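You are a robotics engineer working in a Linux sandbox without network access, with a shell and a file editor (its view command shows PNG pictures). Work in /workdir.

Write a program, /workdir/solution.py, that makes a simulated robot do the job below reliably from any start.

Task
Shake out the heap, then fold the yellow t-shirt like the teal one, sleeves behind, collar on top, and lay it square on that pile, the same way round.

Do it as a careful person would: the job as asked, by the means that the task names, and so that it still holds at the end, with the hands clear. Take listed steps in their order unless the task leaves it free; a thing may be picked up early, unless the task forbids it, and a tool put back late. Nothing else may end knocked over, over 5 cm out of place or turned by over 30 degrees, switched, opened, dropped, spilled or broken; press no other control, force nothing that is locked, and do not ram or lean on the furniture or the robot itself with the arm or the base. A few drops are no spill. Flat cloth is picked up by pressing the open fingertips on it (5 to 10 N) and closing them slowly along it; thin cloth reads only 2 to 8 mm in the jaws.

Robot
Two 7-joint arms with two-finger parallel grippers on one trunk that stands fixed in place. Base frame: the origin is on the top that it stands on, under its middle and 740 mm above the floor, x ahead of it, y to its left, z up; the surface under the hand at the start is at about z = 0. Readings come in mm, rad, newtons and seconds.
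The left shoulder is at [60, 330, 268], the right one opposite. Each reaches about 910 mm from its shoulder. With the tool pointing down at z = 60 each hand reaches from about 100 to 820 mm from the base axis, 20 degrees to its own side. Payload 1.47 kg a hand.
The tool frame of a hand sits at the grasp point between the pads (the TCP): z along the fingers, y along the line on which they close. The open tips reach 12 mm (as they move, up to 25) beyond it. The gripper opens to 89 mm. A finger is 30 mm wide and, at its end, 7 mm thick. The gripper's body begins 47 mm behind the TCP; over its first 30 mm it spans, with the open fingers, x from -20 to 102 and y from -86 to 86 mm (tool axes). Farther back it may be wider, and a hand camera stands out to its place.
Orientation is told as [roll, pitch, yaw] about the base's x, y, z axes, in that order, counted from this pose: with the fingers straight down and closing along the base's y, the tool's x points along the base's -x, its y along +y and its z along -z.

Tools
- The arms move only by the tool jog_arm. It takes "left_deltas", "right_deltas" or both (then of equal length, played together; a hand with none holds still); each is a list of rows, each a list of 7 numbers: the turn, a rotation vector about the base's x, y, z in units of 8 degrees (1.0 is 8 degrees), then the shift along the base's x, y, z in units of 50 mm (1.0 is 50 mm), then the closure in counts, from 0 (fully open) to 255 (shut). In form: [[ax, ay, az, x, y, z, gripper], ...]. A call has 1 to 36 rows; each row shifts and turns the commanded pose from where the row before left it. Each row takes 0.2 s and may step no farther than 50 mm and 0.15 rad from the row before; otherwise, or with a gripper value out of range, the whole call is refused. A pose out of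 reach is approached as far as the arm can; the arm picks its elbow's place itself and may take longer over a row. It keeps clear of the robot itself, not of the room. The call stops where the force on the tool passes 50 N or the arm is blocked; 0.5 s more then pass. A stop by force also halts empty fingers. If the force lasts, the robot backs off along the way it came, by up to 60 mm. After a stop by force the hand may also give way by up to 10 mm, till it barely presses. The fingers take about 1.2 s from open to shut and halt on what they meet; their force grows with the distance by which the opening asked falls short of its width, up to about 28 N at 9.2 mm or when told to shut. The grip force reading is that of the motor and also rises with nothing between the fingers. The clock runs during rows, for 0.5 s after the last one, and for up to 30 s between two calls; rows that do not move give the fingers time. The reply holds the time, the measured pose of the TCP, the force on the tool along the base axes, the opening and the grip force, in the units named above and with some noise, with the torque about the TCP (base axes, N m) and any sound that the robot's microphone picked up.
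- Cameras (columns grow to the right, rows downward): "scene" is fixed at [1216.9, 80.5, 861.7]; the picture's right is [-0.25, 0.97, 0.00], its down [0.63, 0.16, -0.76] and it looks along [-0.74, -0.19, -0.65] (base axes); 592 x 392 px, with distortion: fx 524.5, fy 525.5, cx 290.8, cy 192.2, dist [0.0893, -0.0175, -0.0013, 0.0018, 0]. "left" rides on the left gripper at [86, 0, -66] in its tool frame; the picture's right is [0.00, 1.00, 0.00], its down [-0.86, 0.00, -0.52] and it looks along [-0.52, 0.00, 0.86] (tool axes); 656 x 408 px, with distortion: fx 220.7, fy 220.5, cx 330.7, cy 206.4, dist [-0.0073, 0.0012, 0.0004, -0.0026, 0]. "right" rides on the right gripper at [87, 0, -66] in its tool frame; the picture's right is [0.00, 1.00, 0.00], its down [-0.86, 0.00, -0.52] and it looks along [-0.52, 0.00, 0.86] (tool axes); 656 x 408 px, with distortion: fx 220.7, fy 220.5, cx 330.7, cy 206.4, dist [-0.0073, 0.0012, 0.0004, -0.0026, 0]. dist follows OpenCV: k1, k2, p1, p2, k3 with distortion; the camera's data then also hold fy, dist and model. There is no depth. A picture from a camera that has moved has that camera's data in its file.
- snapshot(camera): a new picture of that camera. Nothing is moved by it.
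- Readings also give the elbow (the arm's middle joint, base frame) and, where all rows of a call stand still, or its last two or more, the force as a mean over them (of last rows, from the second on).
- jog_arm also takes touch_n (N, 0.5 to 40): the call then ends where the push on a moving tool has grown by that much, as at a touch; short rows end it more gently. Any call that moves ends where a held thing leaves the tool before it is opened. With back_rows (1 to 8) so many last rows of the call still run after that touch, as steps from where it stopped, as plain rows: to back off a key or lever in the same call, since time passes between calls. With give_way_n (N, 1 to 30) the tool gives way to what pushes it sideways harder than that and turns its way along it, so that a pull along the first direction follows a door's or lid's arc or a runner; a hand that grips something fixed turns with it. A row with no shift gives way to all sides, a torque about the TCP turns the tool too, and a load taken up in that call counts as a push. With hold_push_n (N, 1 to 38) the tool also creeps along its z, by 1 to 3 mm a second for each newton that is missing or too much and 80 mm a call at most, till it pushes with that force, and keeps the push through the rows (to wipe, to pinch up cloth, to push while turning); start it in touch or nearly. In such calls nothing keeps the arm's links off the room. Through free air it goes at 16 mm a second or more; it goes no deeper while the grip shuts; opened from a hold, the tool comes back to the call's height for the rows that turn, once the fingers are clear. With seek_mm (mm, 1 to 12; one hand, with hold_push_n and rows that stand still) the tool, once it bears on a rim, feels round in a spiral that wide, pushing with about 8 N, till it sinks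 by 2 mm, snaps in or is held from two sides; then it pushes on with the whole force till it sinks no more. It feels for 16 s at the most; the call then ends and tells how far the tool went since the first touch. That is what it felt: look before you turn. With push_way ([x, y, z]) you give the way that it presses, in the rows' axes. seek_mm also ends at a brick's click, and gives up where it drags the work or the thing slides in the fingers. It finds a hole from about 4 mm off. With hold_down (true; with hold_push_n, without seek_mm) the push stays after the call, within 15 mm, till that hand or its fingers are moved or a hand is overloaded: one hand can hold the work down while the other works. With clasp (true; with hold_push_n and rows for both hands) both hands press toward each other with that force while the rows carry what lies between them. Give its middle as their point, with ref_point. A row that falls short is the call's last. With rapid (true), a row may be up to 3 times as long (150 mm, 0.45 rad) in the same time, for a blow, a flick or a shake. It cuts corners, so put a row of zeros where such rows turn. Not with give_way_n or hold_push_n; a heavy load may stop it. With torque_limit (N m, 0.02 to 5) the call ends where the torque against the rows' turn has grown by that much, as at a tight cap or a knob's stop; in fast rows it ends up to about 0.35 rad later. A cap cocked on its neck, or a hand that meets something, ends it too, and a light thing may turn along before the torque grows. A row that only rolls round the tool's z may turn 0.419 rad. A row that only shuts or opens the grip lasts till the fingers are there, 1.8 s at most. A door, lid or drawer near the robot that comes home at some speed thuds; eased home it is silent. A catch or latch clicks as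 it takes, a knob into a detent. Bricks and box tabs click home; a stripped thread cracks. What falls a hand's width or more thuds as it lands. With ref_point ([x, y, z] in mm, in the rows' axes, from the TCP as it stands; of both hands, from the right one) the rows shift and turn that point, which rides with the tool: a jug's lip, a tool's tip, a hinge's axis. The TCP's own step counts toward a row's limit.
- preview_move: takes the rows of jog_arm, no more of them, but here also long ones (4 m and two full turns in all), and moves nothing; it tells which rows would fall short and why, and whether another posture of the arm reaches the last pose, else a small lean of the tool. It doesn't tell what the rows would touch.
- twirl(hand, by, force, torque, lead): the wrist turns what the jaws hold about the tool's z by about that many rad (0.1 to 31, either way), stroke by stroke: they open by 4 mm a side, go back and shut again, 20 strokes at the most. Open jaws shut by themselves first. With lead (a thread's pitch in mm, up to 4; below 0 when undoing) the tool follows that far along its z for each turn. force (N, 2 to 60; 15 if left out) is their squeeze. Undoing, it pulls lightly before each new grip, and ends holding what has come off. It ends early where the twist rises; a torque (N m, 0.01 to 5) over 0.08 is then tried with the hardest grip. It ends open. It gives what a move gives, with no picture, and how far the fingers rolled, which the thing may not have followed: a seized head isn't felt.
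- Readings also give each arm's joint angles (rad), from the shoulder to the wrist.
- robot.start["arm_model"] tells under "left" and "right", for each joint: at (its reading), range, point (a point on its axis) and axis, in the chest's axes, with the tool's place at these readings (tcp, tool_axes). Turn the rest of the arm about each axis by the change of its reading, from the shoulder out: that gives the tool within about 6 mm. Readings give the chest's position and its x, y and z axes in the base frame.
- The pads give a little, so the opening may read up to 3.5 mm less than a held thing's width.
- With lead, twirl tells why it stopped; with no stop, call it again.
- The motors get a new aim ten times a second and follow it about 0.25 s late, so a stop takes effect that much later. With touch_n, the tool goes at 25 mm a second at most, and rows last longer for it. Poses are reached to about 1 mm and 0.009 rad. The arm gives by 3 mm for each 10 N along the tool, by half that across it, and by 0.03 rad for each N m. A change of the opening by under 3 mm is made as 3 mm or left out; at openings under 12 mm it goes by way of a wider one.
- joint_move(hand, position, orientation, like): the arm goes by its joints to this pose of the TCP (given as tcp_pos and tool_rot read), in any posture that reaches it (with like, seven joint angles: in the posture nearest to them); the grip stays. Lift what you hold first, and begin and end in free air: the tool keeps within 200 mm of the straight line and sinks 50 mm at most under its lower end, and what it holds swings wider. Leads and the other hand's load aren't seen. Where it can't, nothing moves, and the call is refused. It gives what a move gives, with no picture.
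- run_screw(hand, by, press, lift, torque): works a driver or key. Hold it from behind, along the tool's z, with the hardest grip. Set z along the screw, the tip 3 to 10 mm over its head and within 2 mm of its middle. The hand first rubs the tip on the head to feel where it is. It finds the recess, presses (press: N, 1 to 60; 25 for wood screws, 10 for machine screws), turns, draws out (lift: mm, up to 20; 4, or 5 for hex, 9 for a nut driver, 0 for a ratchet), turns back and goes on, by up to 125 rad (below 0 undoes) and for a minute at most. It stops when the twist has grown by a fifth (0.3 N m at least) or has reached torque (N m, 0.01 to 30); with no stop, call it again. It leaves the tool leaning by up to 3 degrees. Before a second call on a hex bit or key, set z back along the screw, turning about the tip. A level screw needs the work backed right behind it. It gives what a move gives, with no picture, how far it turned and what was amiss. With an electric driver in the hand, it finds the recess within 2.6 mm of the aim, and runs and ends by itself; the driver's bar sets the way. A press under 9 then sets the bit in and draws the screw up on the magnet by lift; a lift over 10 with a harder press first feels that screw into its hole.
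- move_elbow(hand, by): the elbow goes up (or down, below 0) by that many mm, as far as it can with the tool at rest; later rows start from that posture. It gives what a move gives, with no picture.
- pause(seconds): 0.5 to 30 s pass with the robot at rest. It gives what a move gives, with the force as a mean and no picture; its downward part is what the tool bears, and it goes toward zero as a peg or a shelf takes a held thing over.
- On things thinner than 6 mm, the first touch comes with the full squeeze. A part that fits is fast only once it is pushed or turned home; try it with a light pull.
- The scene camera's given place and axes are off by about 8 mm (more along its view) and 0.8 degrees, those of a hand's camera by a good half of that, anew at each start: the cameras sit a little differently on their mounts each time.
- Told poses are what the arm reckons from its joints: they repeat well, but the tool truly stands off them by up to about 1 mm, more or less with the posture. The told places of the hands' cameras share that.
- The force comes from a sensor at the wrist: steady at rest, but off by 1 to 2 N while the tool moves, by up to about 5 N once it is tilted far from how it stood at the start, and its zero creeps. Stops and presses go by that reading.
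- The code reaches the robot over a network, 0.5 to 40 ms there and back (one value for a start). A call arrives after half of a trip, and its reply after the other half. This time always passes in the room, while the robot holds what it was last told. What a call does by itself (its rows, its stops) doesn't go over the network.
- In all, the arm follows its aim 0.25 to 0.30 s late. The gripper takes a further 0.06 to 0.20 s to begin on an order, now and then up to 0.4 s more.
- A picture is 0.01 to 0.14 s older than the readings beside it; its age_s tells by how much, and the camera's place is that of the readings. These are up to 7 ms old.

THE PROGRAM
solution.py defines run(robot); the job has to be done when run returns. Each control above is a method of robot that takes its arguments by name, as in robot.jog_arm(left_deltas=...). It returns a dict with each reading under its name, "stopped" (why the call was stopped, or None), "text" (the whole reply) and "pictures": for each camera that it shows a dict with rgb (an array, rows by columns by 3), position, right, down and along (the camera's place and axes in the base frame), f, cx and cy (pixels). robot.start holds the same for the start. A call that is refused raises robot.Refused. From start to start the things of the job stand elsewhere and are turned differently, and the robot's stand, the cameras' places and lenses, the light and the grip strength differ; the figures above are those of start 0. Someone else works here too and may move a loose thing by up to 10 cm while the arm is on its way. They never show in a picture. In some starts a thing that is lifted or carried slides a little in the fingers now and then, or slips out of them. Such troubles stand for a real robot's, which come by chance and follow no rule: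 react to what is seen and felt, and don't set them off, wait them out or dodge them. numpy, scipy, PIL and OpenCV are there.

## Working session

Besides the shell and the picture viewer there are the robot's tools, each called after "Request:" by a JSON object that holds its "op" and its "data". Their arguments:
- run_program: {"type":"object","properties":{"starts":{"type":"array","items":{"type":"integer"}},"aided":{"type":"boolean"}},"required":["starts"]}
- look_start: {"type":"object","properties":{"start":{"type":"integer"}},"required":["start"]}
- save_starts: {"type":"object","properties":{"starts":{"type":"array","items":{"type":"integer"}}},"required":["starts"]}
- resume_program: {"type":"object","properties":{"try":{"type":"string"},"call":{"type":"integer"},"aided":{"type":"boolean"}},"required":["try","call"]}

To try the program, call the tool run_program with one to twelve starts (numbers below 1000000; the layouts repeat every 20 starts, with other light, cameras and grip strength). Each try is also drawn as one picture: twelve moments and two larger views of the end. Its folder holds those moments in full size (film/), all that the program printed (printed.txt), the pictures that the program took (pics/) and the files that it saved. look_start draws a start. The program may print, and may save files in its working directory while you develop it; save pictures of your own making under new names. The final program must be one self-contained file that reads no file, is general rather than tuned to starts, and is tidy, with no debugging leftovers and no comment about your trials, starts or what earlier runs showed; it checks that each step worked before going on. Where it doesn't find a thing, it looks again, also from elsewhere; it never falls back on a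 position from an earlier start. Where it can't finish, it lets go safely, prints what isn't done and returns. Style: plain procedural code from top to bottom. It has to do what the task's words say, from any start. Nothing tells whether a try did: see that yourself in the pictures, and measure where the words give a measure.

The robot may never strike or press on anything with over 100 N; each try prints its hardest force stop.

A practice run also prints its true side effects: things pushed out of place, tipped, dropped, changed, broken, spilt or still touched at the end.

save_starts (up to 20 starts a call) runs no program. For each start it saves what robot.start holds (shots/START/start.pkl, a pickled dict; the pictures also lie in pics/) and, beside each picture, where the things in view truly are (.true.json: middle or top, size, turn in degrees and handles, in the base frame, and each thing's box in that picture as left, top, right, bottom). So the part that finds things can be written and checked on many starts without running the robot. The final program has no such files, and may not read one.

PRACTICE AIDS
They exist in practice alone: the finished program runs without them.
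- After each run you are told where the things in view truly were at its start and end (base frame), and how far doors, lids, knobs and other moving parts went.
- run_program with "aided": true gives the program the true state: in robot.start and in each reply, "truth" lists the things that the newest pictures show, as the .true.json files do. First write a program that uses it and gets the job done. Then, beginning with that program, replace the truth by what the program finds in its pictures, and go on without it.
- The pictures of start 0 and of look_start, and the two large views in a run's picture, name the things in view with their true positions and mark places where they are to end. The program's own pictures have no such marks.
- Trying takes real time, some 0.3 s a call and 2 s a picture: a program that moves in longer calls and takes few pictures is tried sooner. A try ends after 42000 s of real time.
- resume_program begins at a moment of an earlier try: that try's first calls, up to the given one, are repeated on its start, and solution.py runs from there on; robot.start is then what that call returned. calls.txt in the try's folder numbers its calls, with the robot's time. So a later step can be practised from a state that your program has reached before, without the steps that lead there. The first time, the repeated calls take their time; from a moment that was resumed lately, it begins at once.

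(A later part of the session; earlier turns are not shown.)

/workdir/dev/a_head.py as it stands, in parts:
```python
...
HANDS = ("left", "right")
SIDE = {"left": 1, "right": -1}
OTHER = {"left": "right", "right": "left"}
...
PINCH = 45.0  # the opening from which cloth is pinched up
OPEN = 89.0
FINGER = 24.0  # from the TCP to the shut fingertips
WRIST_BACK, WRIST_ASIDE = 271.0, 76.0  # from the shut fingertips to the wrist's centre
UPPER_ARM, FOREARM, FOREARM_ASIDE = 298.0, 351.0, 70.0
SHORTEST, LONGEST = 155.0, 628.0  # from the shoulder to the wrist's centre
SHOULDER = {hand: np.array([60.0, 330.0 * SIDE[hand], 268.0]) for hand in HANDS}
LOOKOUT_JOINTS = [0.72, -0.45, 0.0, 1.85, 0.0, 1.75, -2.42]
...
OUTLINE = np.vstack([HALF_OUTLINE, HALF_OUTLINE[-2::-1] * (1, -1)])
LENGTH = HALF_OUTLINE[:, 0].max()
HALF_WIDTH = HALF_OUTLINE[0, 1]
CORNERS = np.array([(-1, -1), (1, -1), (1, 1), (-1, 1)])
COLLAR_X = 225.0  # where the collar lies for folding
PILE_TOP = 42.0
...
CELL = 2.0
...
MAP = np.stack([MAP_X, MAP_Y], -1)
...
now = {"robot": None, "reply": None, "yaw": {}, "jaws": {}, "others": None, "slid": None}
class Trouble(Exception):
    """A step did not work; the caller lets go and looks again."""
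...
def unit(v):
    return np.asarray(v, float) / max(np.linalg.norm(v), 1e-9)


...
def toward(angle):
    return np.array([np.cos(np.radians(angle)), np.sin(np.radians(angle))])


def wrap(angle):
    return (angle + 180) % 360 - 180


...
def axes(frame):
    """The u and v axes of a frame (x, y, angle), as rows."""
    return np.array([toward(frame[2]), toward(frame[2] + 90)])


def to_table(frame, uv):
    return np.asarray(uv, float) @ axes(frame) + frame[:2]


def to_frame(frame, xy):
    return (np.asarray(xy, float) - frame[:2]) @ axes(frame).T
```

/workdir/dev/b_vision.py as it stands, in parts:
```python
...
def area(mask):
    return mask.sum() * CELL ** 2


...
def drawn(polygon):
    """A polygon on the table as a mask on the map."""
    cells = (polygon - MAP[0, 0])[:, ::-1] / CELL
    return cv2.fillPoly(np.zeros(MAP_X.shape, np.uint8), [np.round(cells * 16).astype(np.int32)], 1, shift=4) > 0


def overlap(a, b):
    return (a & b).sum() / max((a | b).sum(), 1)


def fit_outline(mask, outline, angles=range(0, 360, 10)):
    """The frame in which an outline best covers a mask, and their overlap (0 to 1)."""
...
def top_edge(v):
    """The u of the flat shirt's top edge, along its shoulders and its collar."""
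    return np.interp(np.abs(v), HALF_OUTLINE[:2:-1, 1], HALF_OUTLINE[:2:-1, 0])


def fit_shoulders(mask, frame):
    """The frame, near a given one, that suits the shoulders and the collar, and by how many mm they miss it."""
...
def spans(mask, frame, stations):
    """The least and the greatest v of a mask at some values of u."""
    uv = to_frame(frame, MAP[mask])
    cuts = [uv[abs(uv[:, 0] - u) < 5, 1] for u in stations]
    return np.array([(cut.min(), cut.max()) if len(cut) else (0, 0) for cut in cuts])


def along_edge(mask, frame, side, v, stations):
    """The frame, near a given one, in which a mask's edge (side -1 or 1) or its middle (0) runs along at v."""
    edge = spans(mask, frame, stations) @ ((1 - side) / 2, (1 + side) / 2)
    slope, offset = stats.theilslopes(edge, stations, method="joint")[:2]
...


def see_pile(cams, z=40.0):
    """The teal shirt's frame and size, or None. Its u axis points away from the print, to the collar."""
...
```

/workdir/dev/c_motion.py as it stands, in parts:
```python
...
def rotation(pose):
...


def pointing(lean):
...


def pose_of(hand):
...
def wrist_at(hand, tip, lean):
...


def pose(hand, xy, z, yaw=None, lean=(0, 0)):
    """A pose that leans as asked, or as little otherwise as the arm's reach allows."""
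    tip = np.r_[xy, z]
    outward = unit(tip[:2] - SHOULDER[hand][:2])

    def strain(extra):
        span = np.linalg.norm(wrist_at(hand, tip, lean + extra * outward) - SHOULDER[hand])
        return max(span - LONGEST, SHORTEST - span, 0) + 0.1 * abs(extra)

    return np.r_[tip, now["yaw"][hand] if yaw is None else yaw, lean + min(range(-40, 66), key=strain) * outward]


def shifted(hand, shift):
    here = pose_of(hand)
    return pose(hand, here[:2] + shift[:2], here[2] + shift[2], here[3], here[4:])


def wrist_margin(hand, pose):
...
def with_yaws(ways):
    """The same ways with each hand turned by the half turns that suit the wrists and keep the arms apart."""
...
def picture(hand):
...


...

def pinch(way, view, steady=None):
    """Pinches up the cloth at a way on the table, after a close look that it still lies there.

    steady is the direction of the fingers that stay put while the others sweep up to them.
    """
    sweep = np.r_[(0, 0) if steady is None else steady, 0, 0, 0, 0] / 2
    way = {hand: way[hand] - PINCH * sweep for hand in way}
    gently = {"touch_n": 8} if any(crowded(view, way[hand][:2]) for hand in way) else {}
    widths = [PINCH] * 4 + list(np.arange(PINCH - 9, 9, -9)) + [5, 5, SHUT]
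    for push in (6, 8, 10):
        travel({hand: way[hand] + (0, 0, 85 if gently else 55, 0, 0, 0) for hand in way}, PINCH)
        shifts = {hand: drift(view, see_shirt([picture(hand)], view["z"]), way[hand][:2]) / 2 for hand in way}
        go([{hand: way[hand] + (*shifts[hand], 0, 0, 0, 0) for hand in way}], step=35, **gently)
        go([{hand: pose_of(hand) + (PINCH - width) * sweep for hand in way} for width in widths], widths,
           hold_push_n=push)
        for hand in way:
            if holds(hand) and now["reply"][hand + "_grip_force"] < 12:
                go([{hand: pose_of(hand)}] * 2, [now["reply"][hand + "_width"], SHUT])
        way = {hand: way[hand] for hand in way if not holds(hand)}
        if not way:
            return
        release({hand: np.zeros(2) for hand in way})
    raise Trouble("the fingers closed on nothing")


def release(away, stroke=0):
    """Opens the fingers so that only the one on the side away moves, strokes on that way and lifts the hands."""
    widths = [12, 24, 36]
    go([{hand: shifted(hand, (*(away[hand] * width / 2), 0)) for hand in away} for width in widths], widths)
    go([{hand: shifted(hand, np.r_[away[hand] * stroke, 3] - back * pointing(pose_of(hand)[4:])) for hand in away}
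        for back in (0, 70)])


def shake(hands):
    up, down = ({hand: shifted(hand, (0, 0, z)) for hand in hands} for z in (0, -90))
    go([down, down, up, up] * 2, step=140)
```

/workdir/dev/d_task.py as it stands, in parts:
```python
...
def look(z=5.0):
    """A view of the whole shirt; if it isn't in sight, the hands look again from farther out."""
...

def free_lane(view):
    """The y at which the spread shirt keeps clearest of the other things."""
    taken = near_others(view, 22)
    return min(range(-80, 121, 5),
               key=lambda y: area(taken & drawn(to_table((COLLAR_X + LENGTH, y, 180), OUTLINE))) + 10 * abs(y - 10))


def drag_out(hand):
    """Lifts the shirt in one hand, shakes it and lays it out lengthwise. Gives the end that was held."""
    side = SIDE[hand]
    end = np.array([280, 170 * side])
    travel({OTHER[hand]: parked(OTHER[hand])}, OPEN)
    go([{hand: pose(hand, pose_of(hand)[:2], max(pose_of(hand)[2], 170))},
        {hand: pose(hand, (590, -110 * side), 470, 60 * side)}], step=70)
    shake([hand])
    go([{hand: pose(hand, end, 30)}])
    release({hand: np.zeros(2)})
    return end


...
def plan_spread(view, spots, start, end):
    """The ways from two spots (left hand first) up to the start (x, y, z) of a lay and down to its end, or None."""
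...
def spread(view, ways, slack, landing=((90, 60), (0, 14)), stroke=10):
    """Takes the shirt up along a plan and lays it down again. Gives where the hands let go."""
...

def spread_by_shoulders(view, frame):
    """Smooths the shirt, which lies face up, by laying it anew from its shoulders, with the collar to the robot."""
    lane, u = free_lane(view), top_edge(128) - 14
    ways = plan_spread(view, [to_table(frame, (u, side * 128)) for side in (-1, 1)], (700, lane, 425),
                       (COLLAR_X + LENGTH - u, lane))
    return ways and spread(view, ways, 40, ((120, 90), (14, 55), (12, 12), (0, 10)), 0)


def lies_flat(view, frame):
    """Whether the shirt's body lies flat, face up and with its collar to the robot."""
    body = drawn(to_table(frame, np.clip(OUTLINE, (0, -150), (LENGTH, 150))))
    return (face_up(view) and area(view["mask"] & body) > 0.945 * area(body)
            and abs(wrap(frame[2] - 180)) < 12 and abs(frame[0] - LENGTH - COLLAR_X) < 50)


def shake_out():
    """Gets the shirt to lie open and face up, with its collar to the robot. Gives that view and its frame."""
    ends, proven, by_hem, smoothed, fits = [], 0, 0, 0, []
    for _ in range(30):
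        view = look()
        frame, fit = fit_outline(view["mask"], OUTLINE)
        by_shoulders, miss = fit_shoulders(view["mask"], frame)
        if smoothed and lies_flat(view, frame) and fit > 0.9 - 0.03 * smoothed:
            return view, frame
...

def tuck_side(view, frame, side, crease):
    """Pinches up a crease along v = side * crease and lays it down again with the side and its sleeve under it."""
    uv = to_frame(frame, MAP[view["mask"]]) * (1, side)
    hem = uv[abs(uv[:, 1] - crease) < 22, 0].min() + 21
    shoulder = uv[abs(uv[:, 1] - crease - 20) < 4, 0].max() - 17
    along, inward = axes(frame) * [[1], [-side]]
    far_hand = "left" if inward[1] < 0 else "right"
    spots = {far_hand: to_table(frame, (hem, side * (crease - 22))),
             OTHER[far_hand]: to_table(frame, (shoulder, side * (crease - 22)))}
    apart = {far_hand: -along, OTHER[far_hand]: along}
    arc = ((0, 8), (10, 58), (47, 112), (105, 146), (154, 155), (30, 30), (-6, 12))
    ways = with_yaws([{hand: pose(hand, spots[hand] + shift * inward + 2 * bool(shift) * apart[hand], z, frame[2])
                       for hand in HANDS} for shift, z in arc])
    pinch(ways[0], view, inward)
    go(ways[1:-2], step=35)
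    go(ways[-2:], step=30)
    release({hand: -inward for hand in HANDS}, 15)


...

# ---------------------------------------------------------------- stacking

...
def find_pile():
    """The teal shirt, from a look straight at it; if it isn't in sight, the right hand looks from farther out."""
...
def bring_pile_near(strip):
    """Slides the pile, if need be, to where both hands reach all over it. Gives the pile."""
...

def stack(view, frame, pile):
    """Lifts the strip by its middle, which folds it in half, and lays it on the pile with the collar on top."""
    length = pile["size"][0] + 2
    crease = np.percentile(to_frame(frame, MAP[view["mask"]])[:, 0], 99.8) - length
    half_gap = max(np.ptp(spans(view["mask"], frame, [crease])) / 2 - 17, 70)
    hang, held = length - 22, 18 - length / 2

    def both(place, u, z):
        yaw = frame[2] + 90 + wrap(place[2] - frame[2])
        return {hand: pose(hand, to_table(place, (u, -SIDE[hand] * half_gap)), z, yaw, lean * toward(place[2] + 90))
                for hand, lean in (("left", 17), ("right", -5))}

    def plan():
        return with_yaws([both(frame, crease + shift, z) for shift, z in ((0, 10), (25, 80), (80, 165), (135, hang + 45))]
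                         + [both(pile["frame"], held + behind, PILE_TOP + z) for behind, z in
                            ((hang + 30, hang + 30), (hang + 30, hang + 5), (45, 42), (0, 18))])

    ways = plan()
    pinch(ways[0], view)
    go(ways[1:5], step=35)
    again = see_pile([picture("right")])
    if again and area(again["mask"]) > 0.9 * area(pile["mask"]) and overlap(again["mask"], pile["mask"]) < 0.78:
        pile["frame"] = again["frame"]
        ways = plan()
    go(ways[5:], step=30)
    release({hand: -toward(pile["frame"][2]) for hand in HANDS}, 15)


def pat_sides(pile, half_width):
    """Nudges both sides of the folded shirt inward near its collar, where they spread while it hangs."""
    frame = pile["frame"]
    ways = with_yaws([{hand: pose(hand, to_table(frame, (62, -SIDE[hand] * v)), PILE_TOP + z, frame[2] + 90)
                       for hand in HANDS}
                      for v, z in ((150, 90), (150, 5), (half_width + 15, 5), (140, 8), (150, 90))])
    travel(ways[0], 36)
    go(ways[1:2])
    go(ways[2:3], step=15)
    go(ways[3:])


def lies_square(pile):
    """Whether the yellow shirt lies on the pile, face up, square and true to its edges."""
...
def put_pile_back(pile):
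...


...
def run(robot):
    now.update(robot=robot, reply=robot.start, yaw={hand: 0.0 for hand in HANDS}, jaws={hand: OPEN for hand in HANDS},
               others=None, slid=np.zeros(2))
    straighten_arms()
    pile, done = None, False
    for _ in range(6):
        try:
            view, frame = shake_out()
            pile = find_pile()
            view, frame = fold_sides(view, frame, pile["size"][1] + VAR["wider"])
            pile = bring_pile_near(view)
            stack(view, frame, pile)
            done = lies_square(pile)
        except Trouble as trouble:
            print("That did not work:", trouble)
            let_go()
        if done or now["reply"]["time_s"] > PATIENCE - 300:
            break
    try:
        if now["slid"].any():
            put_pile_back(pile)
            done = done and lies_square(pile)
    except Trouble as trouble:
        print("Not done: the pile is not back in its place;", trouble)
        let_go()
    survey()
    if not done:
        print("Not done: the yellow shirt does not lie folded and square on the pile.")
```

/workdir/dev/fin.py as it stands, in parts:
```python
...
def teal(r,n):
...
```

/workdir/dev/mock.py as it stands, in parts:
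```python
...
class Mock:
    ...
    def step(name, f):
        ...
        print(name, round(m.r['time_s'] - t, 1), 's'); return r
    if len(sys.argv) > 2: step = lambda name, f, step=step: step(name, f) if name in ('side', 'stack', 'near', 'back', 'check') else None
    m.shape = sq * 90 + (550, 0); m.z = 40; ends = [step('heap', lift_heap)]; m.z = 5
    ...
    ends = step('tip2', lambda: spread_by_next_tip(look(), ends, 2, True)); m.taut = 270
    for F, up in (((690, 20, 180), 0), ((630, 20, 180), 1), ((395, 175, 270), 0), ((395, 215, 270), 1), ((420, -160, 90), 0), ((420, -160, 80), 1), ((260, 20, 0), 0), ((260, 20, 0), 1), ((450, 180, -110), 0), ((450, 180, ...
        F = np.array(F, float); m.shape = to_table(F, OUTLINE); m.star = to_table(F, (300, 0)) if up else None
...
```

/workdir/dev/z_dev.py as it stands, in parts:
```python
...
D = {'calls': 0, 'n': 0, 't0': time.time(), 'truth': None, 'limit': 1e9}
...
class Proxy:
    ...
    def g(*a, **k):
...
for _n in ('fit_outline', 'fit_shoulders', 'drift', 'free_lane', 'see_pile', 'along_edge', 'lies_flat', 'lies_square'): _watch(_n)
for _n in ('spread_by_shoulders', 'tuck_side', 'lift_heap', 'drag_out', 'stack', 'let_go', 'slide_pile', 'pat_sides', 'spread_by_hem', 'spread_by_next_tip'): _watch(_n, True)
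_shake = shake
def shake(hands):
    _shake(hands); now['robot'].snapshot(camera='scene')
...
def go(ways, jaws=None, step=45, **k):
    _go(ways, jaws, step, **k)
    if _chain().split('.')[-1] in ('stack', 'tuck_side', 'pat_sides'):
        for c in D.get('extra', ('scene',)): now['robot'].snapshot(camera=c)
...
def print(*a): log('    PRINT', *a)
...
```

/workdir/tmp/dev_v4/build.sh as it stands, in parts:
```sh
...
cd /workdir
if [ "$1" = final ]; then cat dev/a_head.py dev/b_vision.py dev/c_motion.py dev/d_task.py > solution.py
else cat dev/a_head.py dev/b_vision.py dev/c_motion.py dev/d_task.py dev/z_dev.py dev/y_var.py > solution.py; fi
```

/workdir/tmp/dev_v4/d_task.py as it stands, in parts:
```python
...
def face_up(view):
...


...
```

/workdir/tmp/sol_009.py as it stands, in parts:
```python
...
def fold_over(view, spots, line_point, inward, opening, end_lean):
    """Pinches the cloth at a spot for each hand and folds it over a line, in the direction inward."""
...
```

```bash
cd /workdir; python - <<'E'
import re
p='dev/c_motion.py'; s=open(p).read()
s=s.replace('''def pinch(way, view, steady=None):''','''def pinch(way, view, steady=None, opening=PINCH):''')
a=s.index('    sweep = np.r_[(0, 0) if steady'); b=s.index('def release(')
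s=s[:a]+s[a:b].replace('PINCH','opening')+s[b:]
a=s.index('def release('); b=s.index('def shake(')
s=s[:a]+'''def release(away, stroke=0):
    """Opens the fingers so that only the one on the side away moves, strokes on that way and lifts the hands."""
    widths = [12, 24, 36]
    jaw = {hand: rotation(pose_of(hand)).apply([0, 1, 0]) for hand in away}
    go([{hand: shifted(hand, np.sign(jaw[hand][:2] @ away[hand]) * jaw[hand] * width / 2) for hand in away}
        for width in widths], widths)
    go([{hand: shifted(hand, np.r_[away[hand] * stroke, 3] - back * pointing(pose_of(hand)[4:])) for hand in away}
        for back in (0, 70)])


'''+s[b:]
open(p,'w').write(s)

p='dev/a_head.py'; s=open(p).read()
s=s.replace('COLLAR_X = 225.0  # where the collar lies for folding','HEM_X = 240.0  # where the hem lies for folding')
open(p,'w').write(s)

p='dev/d_task.py'; s=open(p).read()
a=s.index('def free_lane('); b=s.index('def drag_out(')
s=s[:a]+'''def free_lane(view, hem_x=660, angle=180):
    """The y at which the spread shirt keeps clearest of the other things."""
    nearness = np.maximum(45 - CELL * ndimage.distance_transform_edt(~(view["others"] | now["others"])), 0) / 45
    return min(range(-90, 121, 5),
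               key=lambda y: area(nearness ** 2 * drawn(to_table((hem_x, y, angle), OUTLINE))) + 3 * abs(y - 10))


'''+s[b:]
a=s.index('def spread_by_shoulders('); b=s.index('def shake_out(')
s=s[:a]+'''def spread_by_shoulders(view, frame):
    """Smooths the shirt by laying it anew from its shoulders, face down and with its hem to the robot."""
    lane, u = free_lane(view, HEM_X, 0), top_edge(128) - 14
    spots = [to_table(frame, (u, side * 128)) for side in ((-1, 1) if face_up(view) else (1, -1))]
    ways = plan_spread(view, spots, (HEM_X - 45, lane, 425), (HEM_X + u, lane))
    return ways and spread(view, ways, 40, ((120, 90), (14, 55), (12, 12), (0, 10)), 0)


def lies_flat(view, frame):
    """Whether the shirt's body lies flat, face down and with its hem to the robot."""
    body = drawn(to_table(frame, np.clip(OUTLINE, (0, -150), (LENGTH, 150))))
    return (not face_up(view) and area(view["mask"] & body) > 0.945 * area(body)
            and abs(wrap(frame[2])) < 12 and abs(frame[0] - HEM_X) < 50)


'''+s[b:]
a=s.index('def tuck_side('); b=s.index('# ---------------------------------------------------------------- stacking')
s=s[:a]+'''def fold_over(view, grips, landings, yaw, leans):
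    """Pinches up an edge at two grips, carries it over in an arc and lays it down at two landings.

    leans gives each hand's lean at the grip and at the landing.
    """
    onward = unit(sum(landings[hand] - grips[hand] for hand in HANDS))

    def on_arc(hand, part):
        shift = landings[hand] - grips[hand]
        height = 8 + VAR["land"] * part + max(0.4 * np.linalg.norm(shift), 32) * np.sin(np.pi * part)
        return pose(hand, grips[hand] + shift * (1 - np.cos(np.pi * part)) / 2, height, yaw,
                    leans[hand][0] + part * (leans[hand][1] - leans[hand][0]))

    ways = with_yaws([{hand: on_arc(hand, part) for hand in HANDS} for part in np.linspace(0, 1, 9)])
    pinch(ways[0], view, -onward * -1, EDGE_PINCH)
    go(ways[1:5], step=35)
    go(ways[5:], step=35)
    release({hand: -onward for hand in HANDS}, -15)


def fold_side(view, frame, side, half_width):
    """Folds a side and its sleeve over onto the back, so that the fold runs along v = side * half_width."""
    uv = to_frame(frame, MAP[view["mask"]]) * (1, side)
    upper = uv[(uv[:, 0] > 255) & (uv[:, 0] < 400)]
    far_hand = "left" if side > 0 else "right"
    stations = {OTHER[far_hand]: uv[abs(uv[:, 1] - 135) < 10, 0].min() + 20,
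                far_hand: upper[np.argmax(upper @ (0.45, 1)), 0] - 20}
    grips, landings = {}, {}
    for hand, u in stations.items():
        v = uv[abs(uv[:, 0] - u) < 6, 1].max() - EDGE_PINCH - 1
        grips[hand] = to_table(frame, (u, side * v))
        landings[hand] = to_table(frame, (u, side * (2 * half_width + VAR["allow"] - v)))
    outward = side * axes(frame)[1]
    fold_over(view, grips, landings, frame[2],
              {OTHER[far_hand]: np.outer((0, 38), outward), far_hand: np.outer((0, 12), outward)})


def look_at_sides(frame, least, greatest):
    """A view and the frame of the shirt, which is to lie flat between two values of v."""
    view = look(8.0)
    frame, fit = fit_outline(view["mask"], np.clip(OUTLINE, (0, least), (LENGTH, greatest)), [frame[2]])
    if fit < 0.84:
        raise Trouble("a side is not folded neatly")
    return view, frame


def fold_sides(view, frame, width):
    """Folds both sides in, so that a strip of the given width is left. Gives its view and its frame."""
    frame = along_edge(view["mask"], frame, 0, 0, np.arange(30, 221, 10))
    fold_side(view, frame, -1, width / 2)
    view, frame = look_at_sides(frame, -width / 2, np.inf)
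    frame = along_edge(view["mask"], frame, 1, HALF_WIDTH, np.arange(30, 221, 10))
    fold_side(view, frame, 1, width / 2)
    view, frame = look_at_sides(frame, -width / 2, width / 2)
    frame = along_edge(view["mask"], frame, 0, 0, np.arange(50, 371, 20))
    if np.abs(to_frame(frame, MAP[view["mask"]])[:, 1]).max() > width / 2 + 24:
        raise Trouble("a sleeve sticks out")
    return view, frame


def leans_apart(frame):
    """The leans, across a frame whose v axis points to the left, that keep hands close together clear of each other."""
    return {"left": -17 * axes(frame)[1], "right": 5 * axes(frame)[1]}


def fold_in_half(view, frame, size):
    """Folds the strip's hem over onto its shoulders. Gives the view and the frame, at the collar, of the bundle."""
    uv = to_frame(frame, MAP[view["mask"]])
    top = np.percentile(uv[:, 0], 99.8)
    grips, landings = {}, {}
    for hand in HANDS:
        v = SIDE[hand] * (size[1] / 2 - 23)
        u = uv[abs(uv[:, 1] - v) < 8, 0].min() + EDGE_PINCH + 1
        grips[hand], landings[hand] = to_table(frame, [(u, v), (2 * (top - size[0]) - VAR["loop"] - u, v)])
    fold_over(view, grips, landings, frame[2] + 90,
              {hand: lean + np.outer((0, -12), axes(frame)[0]) for hand, lean in leans_apart(frame).items()})
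    view = look(18.0)
    frame = along_edge(view["mask"], frame, 0, 0, np.arange(top - size[0] + 25, top - 45, 10))
    return view, frame


'''+s[b:]
s=s.replace('-onward * -1','onward')
a=s.index('def stack('); b=s.index('def pat_sides(')
s=s[:a]+'''def stack(view, frame, pile):
    """Lifts the bundle by its open end and lays it on the pile, turned over so that the collar is on top."""
    uv = to_frame(frame, MAP[view["mask"]])
    fold, top = np.percentile(uv[:, 0], [0.5, 99.8])
    grip = top - VAR["open"] - 9
    half_gap = max(np.ptp(spans(view["mask"], frame, [grip])) / 2 - 22, 70)
    hang, held = grip - fold, (top + fold) / 2 - fold - (top - grip)

    def both(place, u, z, lean):
        yaw = frame[2] + 90 + wrap(place[2] - frame[2])
        return {hand: pose(hand, to_table(place, (u, SIDE[hand] * half_gap)), z, yaw,
                           leans_apart(place)[hand] + lean * axes(place)[0]) for hand in HANDS}

    def plan():
        target = pile["frame"] + (0, 0, 180)
        return with_yaws([both(frame, grip - back, z, 0) for back, z in ((0, 14), (15, 70), (60, 135), (120, hang + 50))]
                         + [both(target, behind - held, PILE_TOP + z, lean) for behind, z, lean in
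                            ((hang + 10, hang + 40, 15), (hang + 10, hang + 5, 15), (50, 75, 30), (0, 24, 40))])

    ways = plan()
    pinch(ways[0], view, -axes(frame)[0], VAR["open"])
    go(ways[1:4], step=35)
    go(ways[4:5], step=35)
    again = see_pile([picture("right")])
    if again and area(again["mask"]) > 0.9 * area(pile["mask"]) and overlap(again["mask"], pile["mask"]) < 0.78:
        pile["frame"] = again["frame"]
        ways = plan()
    go(ways[5:], step=30)
    release({hand: -toward(pile["frame"][2]) for hand in HANDS}, -15)


'''+s[b:]
s=s.replace('''            view, frame = fold_sides(view, frame, pile["size"][1] + VAR["wider"])
            pile = bring_pile_near(view)
''','''            size = pile["size"] + VAR["more"]
            view, frame = fold_sides(view, frame, size[1])
            view, frame = fold_in_half(view, frame, size)
            pile = bring_pile_near(view)
''')
open(p,'w').write(s)

p='dev/a_head.py'; s=open(p).read()
s=s.replace('OPEN = 89.0\n','EDGE_PINCH = 36.0  # the same, for an edge that is to be turned over\nOPEN = 89.0\n')
open(p,'w').write(s)

p='dev/z_dev.py'; s=open(p).read()
s=s.replace("'tuck_side', 'lift_heap'","'fold_side', 'fold_in_half', 'fold_over', 'lift_heap'").replace("in ('stack', 'tuck_side', 'pat_sides')","in ('stack', 'fold_over', 'pat_sides')")
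open(p,'w').write(s)
E
cat > dev/y_var.py <<'E'


VAR = dict(land=8, allow=4, loop=17, open=50, more=np.array([8, 12]))
def variant(n):
    D['limit'] = 520
def resumed():
    view = look(); frame, fit = fit_outline(view["mask"], OUTLINE); by, miss = fit_shoulders(view["mask"], frame)
    spread_by_shoulders(view, by)
    view = look(); frame, fit = fit_outline(view["mask"], OUTLINE); lies_flat(view, frame)
    pile = find_pile(); size = pile["size"] + VAR["more"]
    view, frame = fold_sides(view, frame, size[1])
    view, frame = fold_in_half(view, frame, size)
    pile = bring_pile_near(view)
    stack(view, frame, pile); lies_square(pile)
E
sh dev/build.sh
python - <<'E'
s=open('/workdir/dev/mock.py').read()
a=s.index("    for F, up in (((690"); 
s=s[:a]+'''    for F, up in (((690, 20, 180), 0), ((630, 20, 180), 1), ((735, 20, 180), 1), ((395, 175, 270), 0), ((395, 215, 270), 1), ((420, -160, 90), 0), ((420, -160, 80), 1), ((240, -40, 0), 0), ((260, 20, 0), 1), ((450, 180, -110), 0), ((450, 180, -110), 1)):
        F = np.array(F, float); m.shape = to_table(F, OUTLINE); m.star = to_table(F, (300, 0)) if up else None
        def f():
            v = look(); return fn(v, fit_outline(v['mask'], OUTLINE)[0])
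        for fn in (spread_by_hem, spread_by_shoulders):
            r = step(f'{"hem" if fn is spread_by_hem else "shoulders"} {F} {up}', f); len(sys.argv) > 2 or print('    ends', r and np.round(r).tolist())
    lane = free_lane(look(), HEM_X, 0); print('lane', lane)
    F = np.array([HEM_X, lane, 1.]); m.star = None; m.shape = to_table(F, OUTLINE); pile = find_pile(); size = pile['size'] + VAR['more']
    step('side', lambda: fold_side(look(), F, -1, 93)); step('side', lambda: fold_side(look(), F, 1, 93))
    m.shape = to_table(F, sq * (213, 93) + (213, 0)); step('half', lambda: fold_in_half(look(), F, size))
    m.shape = to_table(F, sq * (108, 93) + (319, 0)); v = look(); teal = [t for t in m.things if 'teal' in t['name']][0]
    def slide(p, s, lean, f=g['slide_pile']): f(p, s, lean); teal['centre'][0] += s[0]; teal['centre'][1] += s[1]; print('    slid', s.round(), pose_of('right').round())
    g['slide_pile'] = slide
    pile = step('near', lambda: bring_pile_near(v)); step('stack', lambda: stack(v, F, pile))
    m.shape = to_table(pile['frame'], sq * (112, 93)); m.z = 56; m.star = pile['frame'][:2]; print(step('check', lambda: g['lies_square'](pile))); step('back', lambda: put_pile_back(pile)); g['D']['teal'] = teal; g['inspect']()
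'''
s=s.replace("('side', 'stack',","('side', 'half', 'stack',")
open('/workdir/dev/mock.py','w').write(s)
E
timeout 550 python dev/mock.py 6 2>&1 | cut -c1-230
```

```text
heap 14.0 s
tip1 25.5 s
tip2 25.7 s
hem [690.  20. 180.] 0 23.9 s
    ends [[533.0, 160.0], [257.0, 160.0]]
shoulders [690.  20. 180.] 0 4.3 s
    ends None
hem [630.  20. 180.] 1 20.7 s
    ends [[680.0, 114.0], [680.0, -153.0]]
shoulders [630.  20. 180.] 1 21.1 s
    ends [[620.0, 82.0], [620.0, -182.0]]
hem [735.  20. 180.] 1 21.9 s
    ends [[680.0, 114.0], [680.0, -155.0]]
shoulders [735.  20. 180.] 1 21.1 s
    ends [[620.0, 82.0], [620.0, -182.0]]
hem [395. 175. 270.] 0 24.9 s
    ends [[680.0, 115.0], [680.0, -154.0]]
shoulders [395. 175. 270.] 0 26.3 s
    ends [[620.0, 82.0], [620.0, -182.0]]
hem [395. 215. 270.] 1 1.5 s
    ends None
shoulders [395. 215. 270.] 1 23.5 s
    ends [[620.0, 83.0], [620.0, -183.0]]
hem [ 420. -160.   90.] 0 26.7 s
    ends [[680.0, 113.0], [680.0, -153.0]]
shoulders [ 420. -160.   90.] 0 3.3 s
    ends None
hem [ 420. -160.   80.] 1 23.5 s
    ends [[680.0, 115.0], [680.0, -154.0]]
shoulders [ 420. -160.   80.] 1 1.7 s
    ends None
hem [240. -40.   0.] 0 19.7 s
    ends [[680.0, 113.0], [680.0, -154.0]]
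shoulders [240. -40.   0.] 0 21.9 s
    ends [[620.0, 82.0], [620.0, -182.0]]
hem [260.  20.   0.] 1 23.9 s
    ends [[534.0, 160.0], [256.0, 160.0]]
shoulders [260.  20.   0.] 1 4.3 s
    ends None
hem [ 450.  180. -110.] 0 24.7 s
    ends [[534.0, 160.0], [256.0, 160.0]]
shoulders [ 450.  180. -110.] 0 26.5 s
    ends [[620.0, 82.0], [620.0, -182.0]]
hem [ 450.  180. -110.] 1 23.3 s
    ends [[680.0, 114.0], [680.0, -154.0]]
shoulders [ 450.  180. -110.] 1 23.3 s
    ends [[620.0, 83.0], [620.0, -183.0]]
lane -50
side 13.8 s
side 15.4 s
half 25.1 s
    slid [ 12. 150.] [ 539. -459.  130.  -95.    0.    0.]
near 12.5 s
stack 16.2 s
  REACH lies_square.survey.travel right (259, 44, array([ 290., -130.,  450.]), array([ 0., -0.,  0.]), array([ 2.98, -1.12, -0.3 ,  2.66,  2.47, -1.6 , -2.79]))
check 7.4 s
True
    slid [ -13. -149.] [ 551. -308.  130.  -95.   -2.  -20.]
back 7.3 s
```

```bash
cd /workdir; timeout 550 python dev/mock.py 6 f 2>&1 | cut -c1-230; grep -A2 -E "^#.*(stack|fold_over|lies_square.survey.travel)" tmp/mock_start6/log.txt | grep -v PIC | grep -v '^--' | sed -e 's/F\[.*g=25//' | cut -c1-150 | tail -75
```

```text
lane -45
side 13.8 s
side 15.4 s
half 25.1 s
    slid [ 12. 150.] [ 539. -459.  130.  -95.    0.    0.]
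near 12.5 s
stack 16.2 s
  REACH lies_square.survey.travel right (259, 44, array([ 290., -130.,  450.]), array([ 0., -0.,  0.]), array([ 2.98, -1.12, -0.3 ,  2.66,  2.47, -1.6 , -2.79]))
check 7.4 s
True
    slid [ -13. -149.] [ 551. -308.  130.  -95.   -2.  -20.]
back 7.3 s
    l [548.0, 171.0, 87.0] [   0.    0. -179.]  q=[0.321, 0.33, -0.006, 2.049, 0.003, 0.762, 0.33]
    r [255.7, 93.2, 87.0] [-0.  0.  1.]  q=[0.914, 0.205, 0.226, 2.238, -0.07, 0.705, -1.97]
    RET drift [2.0, 2.0]
    RET drift [2.0, 0.0]
#30 [fold_side.fold_over.pinch] t=24.2 real=2 stop=None
    l [549.4, 172.0, 32.0] [   0.    0. -179.]  q=[0.317, 0.446, -0.005, 2.065, 0.004, 0.631, 0.327]
    r [256.7, 93.0, 32.0] [ 0. -0.  1.]  q=[0.964, 0.332, 0.168, 2.257, -0.103, 0.559, -1.949]
#31 [fold_side.fold_over.pinch] t=26.5 real=2 stop=None
    l [549.7, 154.0, 32.0] [   0.    0. -179.]  q=[0.343, 0.461, 0.002, 2.039, -0.001, 0.641, 0.363]
    r [257.0, 75.0, 32.0] [0. 0. 1.]  q=[1.035, 0.288, 0.08, 2.32, -0.045, 0.534, -2.008]
#32 [fold_side.fold_over] t=28.2 real=2 stop=None
    l [550.5, 52.9, 113.8] [  -6.    0. -179.]  q=[0.538, 0.471, 0.009, 1.737, -0.111, 0.993, 0.626]
    r [256.7, 42.4, 66.7] [19. -0.  1.]  q=[0.917, 0.044, 0.191, 2.623, 0.68, 0.229, -2.698]
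#34 [fold_side.fold_over] t=29.9 real=2 stop=None
    l [552.2, -47.1, 39.5] [ -12.    0. -179.]  q=[0.706, 0.839, 0.001, 1.341, -0.176, 1.108, 0.814]
    r [257.3, 10.8, 34.9] [38. -0.  1.]  q=[-0.477, 0.741, 1.343, 2.856, 0.48, -0.413, -3.022]
#36 [fold_side.fold_over.release] t=31.0 real=3 stop=None
    l [551.9, -29.4, 43.1] [ -12.    0. -179.]  q=[0.687, 0.79, -0.003, 1.418, -0.179, 1.078, 0.798]
    r [257.0, 24.9, 46.0] [38.  0.  1.]  q=[-0.448, 0.655, 1.338, 2.842, 0.361, -0.366, -2.849]
#37 [fold_side.fold_over.release] t=32.1 real=3 stop=None
    l [552.4, -59.0, 114.5] [ -12.    0. -179.]  q=[0.719, 0.776, 0.007, 1.228, -0.165, 1.285, 0.8]
    r [258.1, -33.1, 104.2] [38.  0.  1.]  q=[-1.32, 0.591, 1.969, 3.013, 0.055, -0.026, -2.609]
#42 [fold_over.pinch.travel] t=41.5 real=3 stop=None
    l [256.8, 33.4, 85.9] [  0. -17. -89.]  q=[0.259, -0.279, 0.762, 2.784, 0.883, 0.446, 1.828]
    r [259.2, -117.4, 87.4] [-0. -5. 91.]  q=[0.557, -0.409, 0.271, 2.898, 0.301, 0.598, 2.117]
    RET drift [2.0, 0.0]
    RET drift [2.0, 2.0]
#45 [fold_in_half.fold_over.pinch] t=42.4 real=3 stop=None
    l [257.8, 33.0, 30.9] [  0. -17. -89.]  q=[0.421, 0.027, 0.641, 2.772, 0.971, 0.149, 1.698]
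    r [260.0, -116.4, 32.0] [ 0. -5. 91.]  q=[0.608, -0.156, 0.237, 2.922, 0.308, 0.32, 2.106]
#46 [fold_in_half.fold_over.pinch] t=44.7 real=4 stop=None
    l [275.8, 33.3, 30.9] [  0. -17. -89.]  q=[0.778, 0.048, 0.227, 2.736, 0.946, 0.176, 1.671]
    r [278.0, -116.1, 32.0] [ 0. -5. 91.]  q=[0.704, -0.112, 0.075, 2.88, 0.229, 0.321, 2.116]
#47 [fold_in_half.fold_over] t=46.8 real=4 stop=None
    l [438.6, 36.1, 164.3] [ -6. -17. -88.]  q=[0.615, 0.066, -0.07, 2.19, 0.417, 0.858, 1.863]
    r [441.4, -114.3, 165.4] [ 6. -5. 91.]  q=[0.557, 0.013, -0.098, 2.207, 0.15, 0.984, 1.926]
#49 [fold_in_half.fold_over] t=48.9 real=4 stop=None
    l [603.0, 39.1, 38.5] [-12. -17. -87.]  q=[0.41, 0.784, -0.04, 1.473, 0.455, 1.017, 1.7]
    r [606.2, -111.3, 39.4] [12. -5. 90.]  q=[0.371, 0.754, -0.054, 1.486, 0.207, 1.085, 1.767]
#51 [fold_in_half.fold_over.release] t=50.0 real=4 stop=None
    l [585.3, 39.4, 42.1] [-12. -17. -87.]  q=[0.414, 0.723, -0.029, 1.568, 0.456, 0.979, 1.699]
    r [588.5, -111.9, 43.0] [12. -5. 90.]  q=[0.371, 0.692, -0.04, 1.583, 0.201, 1.048, 1.775]
#52 [fold_in_half.fold_over.release] t=51.1 real=4 stop=None
    l [614.3, 60.3, 110.5] [-12. -17. -87.]  q=[0.365, 0.689, -0.044, 1.417, 0.412, 1.169, 1.73]
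    r [618.1, -117.4, 114.2] [12. -5. 90.]  q=[0.339, 0.685, -0.04, 1.376, 0.176, 1.262, 1.791]
#74 [stack.pinch.travel] t=73.7 real=5 stop=None
    l [631.6, 39.0, 92.1] [  0. -17. -89.]  q=[0.467, 0.646, -0.088, 1.576, 0.439, 0.846, 1.707]
    r [633.7, -110.5, 93.0] [-0. -5. 91.]  q=[0.478, 0.614, -0.171, 1.599, 0.228, 0.92, 1.755]
    RET drift [0.0, 0.0]
    RET drift [2.0, 2.0]
#77 [stack.pinch] t=74.6 real=6 stop=None
    l [631.4, 39.0, 36.9] [  0. -17. -89.]  q=[0.447, 0.739, -0.054, 1.589, 0.461, 0.743, 1.666]
    r [634.9, -109.3, 38.0] [ 0. -5. 91.]  q=[0.45, 0.706, -0.13, 1.613, 0.231, 0.811, 1.747]
#78 [stack.pinch] t=77.3 real=6 stop=None
    l [606.4, 38.5, 36.9] [  0. -17. -89.]  q=[0.44, 0.67, -0.017, 1.71, 0.451, 0.682, 1.674]
    r [609.9, -109.8, 38.0] [ 0. -5. 91.]  q=[0.406, 0.631, -0.056, 1.739, 0.169, 0.749, 1.793]
#79 [stack] t=79.4 real=6 stop=None
    l [486.4, 36.5, 231.8] [  0. -17. -89.]  q=[0.529, 0.052, -0.02, 2.024, 0.32, 0.939, 1.924]
    r [488.9, -112.8, 232.9] [ 0. -5. 91.]  q=[0.454, 0.008, -0.019, 2.027, 0.091, 1.072, 1.946]
#81 [stack] t=81.9 real=6 stop=None
    l [665.8, -237.9, 259.1] [  32.  -27. -103.]  q=[0.753, 0.899, -0.024, 0.927, 0.158, 0.618, 2.131]
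    r [656.9, -390.8, 263.9] [-15.  -5.  86.]  q=[0.019, 0.231, -0.168, 1.733, 0.172, 0.929, 1.435]
    RET see_pile {'frame': [552.9, -309.3, 174.8], 'size': [210.9, 175.3]}
#84 [stack] t=84.4 real=6 stop=None
    l [493.0, -226.8, 83.4] [  41.  -16. -101.]  q=[1.472, 0.815, -0.628, 1.805, -0.195, -0.013, 2.835]
    r [479.8, -375.0, 84.3] [-40.  -5.  87.]  q=[0.111, 0.021, -0.169, 2.535, 2.649, 0.132, -1.025]
#86 [stack.release] t=85.5 real=6 stop=None
    l [506.8, -226.2, 94.8] [  41.  -16. -101.]  q=[1.417, 0.795, -0.594, 1.773, -0.226, 0.013, 2.823]
    r [493.6, -376.8, 96.0] [-40.  -5.  87.]  q=[0.07, 0.026, -0.112, 2.492, 2.569, 0.094, -0.932]
#87 [stack.release] t=86.6 real=6 stop=None
    l [449.5, -202.1, 148.6] [  41.  -16. -101.]  q=[1.682, 0.585, -0.788, 2.005, -0.307, 0.051, 2.905]
    r [433.5, -377.1, 152.4] [-40.  -5.  87.]  q=[0.317, -0.349, -0.26, 2.707, 2.193, -0.113, -0.529]
#88 [lies_square.survey.travel] t=92.7 real=6 stop=None
    l [290.0, 130.1, 450.0] [0. 0. 0.]  q=[1.139, -0.514, -0.265, 1.851, -0.133, 1.788, -2.263]
    r [289.9, -129.9, 450.0] [ 0. -0.  0.]  q=[2.98, -1.118, -0.3, 2.66, 2.468, -1.6, -2.793]
```

```bash
cd /workdir; python - <<'E'
p='dev/c_motion.py'; s=open(p).read()
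a=s.index('def pose(hand'); b=s.index('def shifted(')
s=s[:a]+'''def pose(hand, xy, z, yaw=None, lean=(0, 0)):
    """A pose that leans as asked, or as little otherwise as keeps it in reach and the wrist bent."""
    tip = np.r_[xy, z]
    outward = unit(tip[:2] - SHOULDER[hand][:2])

    def strain(extra):
        arm = wrist_at(hand, tip, lean + extra * outward) - SHOULDER[hand]
        span = np.linalg.norm(arm)
        forearm = (np.arccos(-arm[2] / span) - np.arcsin(FOREARM_ASIDE / FOREARM)
                   - np.arccos(np.clip((FOREARM ** 2 + span ** 2 - UPPER_ARM ** 2) / (2 * FOREARM * span), -1, 1)))
        bend = np.degrees(forearm) - outward @ lean - extra
        return max(span - LONGEST, SHORTEST - span, 0) + max(LEAST_BEND - bend, 0) + 0.1 * abs(extra)

    return np.r_[tip, now["yaw"][hand] if yaw is None else yaw, lean + min(range(-40, 66), key=strain) * outward]


'''+s[b:]
open(p,'w').write(s)
p='dev/a_head.py'; s=open(p).read()
s=s.replace('SHOULDER = {','LEAST_BEND = 9.0  # between the forearm and the fingers; a straight wrist would spin\nSHOULDER = {')
s=s.replace('HEM_X = 240.0','HEM_X = 255.0')
open(p,'w').write(s)
p='dev/d_task.py'; s=open(p).read()
s=s.replace("release({hand: -onward for hand in HANDS}, -15)","release({hand: -onward for hand in HANDS}, -VAR['brush'])")
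s=s.replace('''release({hand: -toward(pile["frame"][2]) for hand in HANDS}, -15)''','''release({hand: -toward(pile["frame"][2]) for hand in HANDS}, -VAR['brush'])''')
s=s.replace("np.outer((0, 38), outward)","np.outer((0, 15), outward)")
s=s.replace("(50, 75, 30), (0, 24, 40)","(50, 75, 20), (0, 24, 25)")
open(p,'w').write(s)
E
sed -i 's/land=8,/land=8, brush=35,/' dev/y_var.py; sh dev/build.sh; timeout 550 python dev/mock.py 6 f 2>&1 | cut -c1-230; grep -A2 -E "^#.*(stack\]|fold_over\]|release)" tmp/mock_start6/log.txt | grep -v PIC | grep -v '^--' | sed -e 's/F\[.*g=25//' | cut -c1-150 | tail -48
```

```text
lane -45
side 13.6 s
side 15.6 s
half 25.1 s
    slid [ 12. 150.] [ 539. -459.  130.  -95.    0.    0.]
near 12.5 s
stack 16.2 s
check 7.4 s
True
    slid [ -13. -149.] [ 551. -308.  130.  -95.   -2.  -20.]
back 7.3 s
    l [274.7, -108.1, 39.4] [-15.   0.   1.]  q=[0.953, 0.296, 0.156, 2.379, 0.289, 0.244, -2.3]
    r [565.6, -29.1, 39.4] [  12.   -0. -179.]  q=[0.587, 0.709, 0.01, 1.573, -0.219, 0.986, 0.71]
#21 [fold_side.fold_over.release] t=15.4 real=1 stop=None
    l [275.0, -125.5, 44.2] [-15.   0.   1.]  q=[1.011, 0.318, 0.112, 2.322, 0.28, 0.276, -2.272]
    r [565.9, -46.8, 43.0] [  12.    0. -179.]  q=[0.567, 0.673, 0.003, 1.626, -0.219, 0.966, 0.688]
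#22 [fold_side.fold_over.release] t=16.5 real=2 stop=None
    l [274.0, -72.3, 114.8] [-15.   0.   1.]  q=[0.979, 0.009, 0.079, 2.468, 0.286, 0.449, -2.311]
    r [565.1, 2.8, 114.4] [  12.    0. -179.]  q=[0.627, 0.665, 0.021, 1.417, -0.196, 1.19, 0.712]
#31 [fold_side.fold_over] t=28.2 real=2 stop=None
    l [566.5, 53.0, 117.3] [  -6.    0. -179.]  q=[0.533, 0.51, -0.002, 1.665, -0.104, 1.024, 0.605]
    r [272.7, 47.2, 67.8] [ 8. -0.  1.]  q=[0.974, 0.106, 0.068, 2.477, 0.14, 0.451, -2.241]
#33 [fold_side.fold_over] t=29.9 real=2 stop=None
    l [568.4, -51.1, 39.5] [ -12.    0. -179.]  q=[0.7, 0.899, -0.007, 1.234, -0.167, 1.151, 0.793]
    r [273.0, 19.5, 39.3] [15. -0.  1.]  q=[0.935, 0.114, 0.111, 2.622, 0.599, 0.217, -2.689]
#35 [fold_side.fold_over.release] t=31.0 real=2 stop=None
    l [568.1, -33.4, 43.1] [ -12.    0. -179.]  q=[0.68, 0.846, -0.008, 1.318, -0.172, 1.118, 0.778]
    r [272.7, 36.9, 44.1] [15.  0.  1.]  q=[0.988, 0.132, 0.073, 2.579, 0.545, 0.236, -2.619]
#36 [fold_side.fold_over.release] t=32.1 real=3 stop=None
    l [568.9, -83.0, 114.5] [ -12.    0. -179.]  q=[0.734, 0.921, 0.003, 0.977, -0.157, 1.391, 0.793]
    r [273.7, -16.3, 114.7] [15.  0.  1.]  q=[0.928, -0.223, 0.005, 2.706, 0.356, 0.474, -2.529]
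#45 [fold_in_half.fold_over] t=46.8 real=3 stop=None
    l [452.9, 36.1, 162.5] [ -6. -17. -88.]  q=[0.575, 0.107, -0.047, 2.144, 0.415, 0.868, 1.85]
    r [455.7, -114.2, 164.0] [ 6. -5. 91.]  q=[0.538, 0.056, -0.093, 2.16, 0.153, 0.991, 1.91]
#47 [fold_in_half.fold_over] t=48.9 real=3 stop=None
    l [615.1, 38.9, 38.5] [-12. -17. -87.]  q=[0.392, 0.823, -0.029, 1.403, 0.437, 1.044, 1.713]
    r [618.3, -111.4, 39.6] [12. -5. 90.]  q=[0.358, 0.794, -0.049, 1.416, 0.2, 1.116, 1.769]
#49 [fold_in_half.fold_over.release] t=50.0 real=4 stop=None
    l [597.4, 39.2, 42.1] [-12. -17. -87.]  q=[0.398, 0.76, -0.02, 1.504, 0.44, 1.005, 1.709]
    r [600.6, -112.0, 43.2] [12. -5. 90.]  q=[0.36, 0.729, -0.036, 1.518, 0.194, 1.077, 1.776]
#50 [fold_in_half.fold_over.release] t=51.1 real=4 stop=None
    l [646.4, 60.4, 110.5] [-12. -17. -87.]  q=[0.335, 0.812, -0.035, 1.208, 0.393, 1.254, 1.749]
    r [650.2, -117.2, 114.4] [12. -5. 90.]  q=[0.316, 0.817, -0.035, 1.152, 0.169, 1.355, 1.792]
#77 [stack] t=79.4 real=6 stop=None
    l [501.0, 37.5, 231.2] [  0. -17. -89.]  q=[0.516, 0.092, -0.024, 1.975, 0.322, 0.951, 1.909]
    r [503.5, -113.8, 232.3] [ 0. -5. 91.]  q=[0.444, 0.051, -0.025, 1.979, 0.093, 1.079, 1.931]
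#79 [stack] t=81.9 real=6 stop=None
    l [665.5, -236.8, 258.4] [  32.  -27. -103.]  q=[0.753, 0.892, -0.025, 0.94, 0.161, 0.612, 2.127]
    r [656.5, -391.8, 263.1] [-15.  -5.  86.]  q=[0.012, 0.23, -0.162, 1.736, 0.171, 0.926, 1.434]
    RET see_pile {'frame': [552.8, -309.3, 175.4], 'size': [211.2, 174.9]}
#82 [stack] t=84.4 real=6 stop=None
    l [499.0, -225.9, 86.7] [ 26. -16. -99.]  q=[1.089, 0.71, -0.201, 1.681, -0.041, 0.251, 2.487]
    r [487.5, -376.1, 88.5] [-19.  -5.  86.]  q=[-0.046, -0.014, -0.036, 2.645, 0.443, 0.196, 1.158]
#84 [stack.release] t=85.5 real=6 stop=None
    l [515.5, -226.2, 94.2] [ 26. -16. -99.]  q=[1.035, 0.723, -0.165, 1.627, -0.062, 0.285, 2.475]
    r [504.3, -377.9, 94.5] [-19.  -5.  86.]  q=[-0.061, 0.015, -0.03, 2.587, 0.403, 0.225, 1.191]
#85 [stack.release] t=86.6 real=6 stop=None
    l [453.4, -200.7, 157.6] [ 26. -16. -99.]  q=[1.157, 0.443, -0.228, 1.885, -0.15, 0.319, 2.587]
    r [446.2, -378.8, 163.5] [-19.  -5.  86.]  q=[-0.144, -0.374, -0.01, 2.727, 0.23, 0.473, 1.319]
```

```bash
cd /workdir; sed -n 68,78p runs/015_start6/calls.txt | cut -c1-120
```

```text
68 129.3 s jog_arm
69 130.5 s jog_arm
70 131.7 s jog_arm
71 135.2 s jog_arm
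72 136.7 s joint_move
73 136.7 s snapshot
74 136.7 s snapshot
75 138.9 s jog_arm
76 138.9 s snapshot
77 139.2 s snapshot
78 140.5 s jog_arm
```

Request:
{"op": "resume_program", "data": {"try": "015_start6", "call": 72, "aided": true}}

```text
start 6: the program ran to its end; ended at 322 s after 119 calls; force stops 0; side effects: dry pile was pushed out of place; picture: runs/016_start6/film.png
truly, at the start (base frame, mm): small yellow t-shirt middle [547.0, -19.0, 32.0], its own corners (two of the hem, then the upper outer ends) [[626.0, -15.0, 1.0], [554.0, -24.0, 1.0], [498.0, 79.0, 1.0], [602.0, -96.0, 1.0]], the middle of its top edge [463.0, 3.0, 5.0], 21% lying open; folded small teal t-shirt middle [540.0, -458.0, 31.0], turned 85.0 degrees; folded small red t-shirt middle [530.0, -456.0, 10.0], turned 82.0 degrees; blue shorts middle [578.0, 359.0, 9.0], its own corners (two of the hem, then the upper outer ends) [[516.0, 541.0, 5.0], [501.0, 521.0, 13.0], [423.0, 408.0, 2.0], [424.0, 418.0, 14.0]], the middle of its top edge [420.0, 228.0, 17.0], 33% lying open
truly, at the end (base frame, mm): small yellow t-shirt middle [608.0, -269.0, 50.0], its own corners (two of the hem, then the upper outer ends) [[494.0, -364.0, 70.0], [479.0, -262.0, 67.0], [575.0, -286.0, 70.0], [696.0, -264.0, 8.0]], the middle of its top edge [572.0, -189.0, 7.0], 31% lying open
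```

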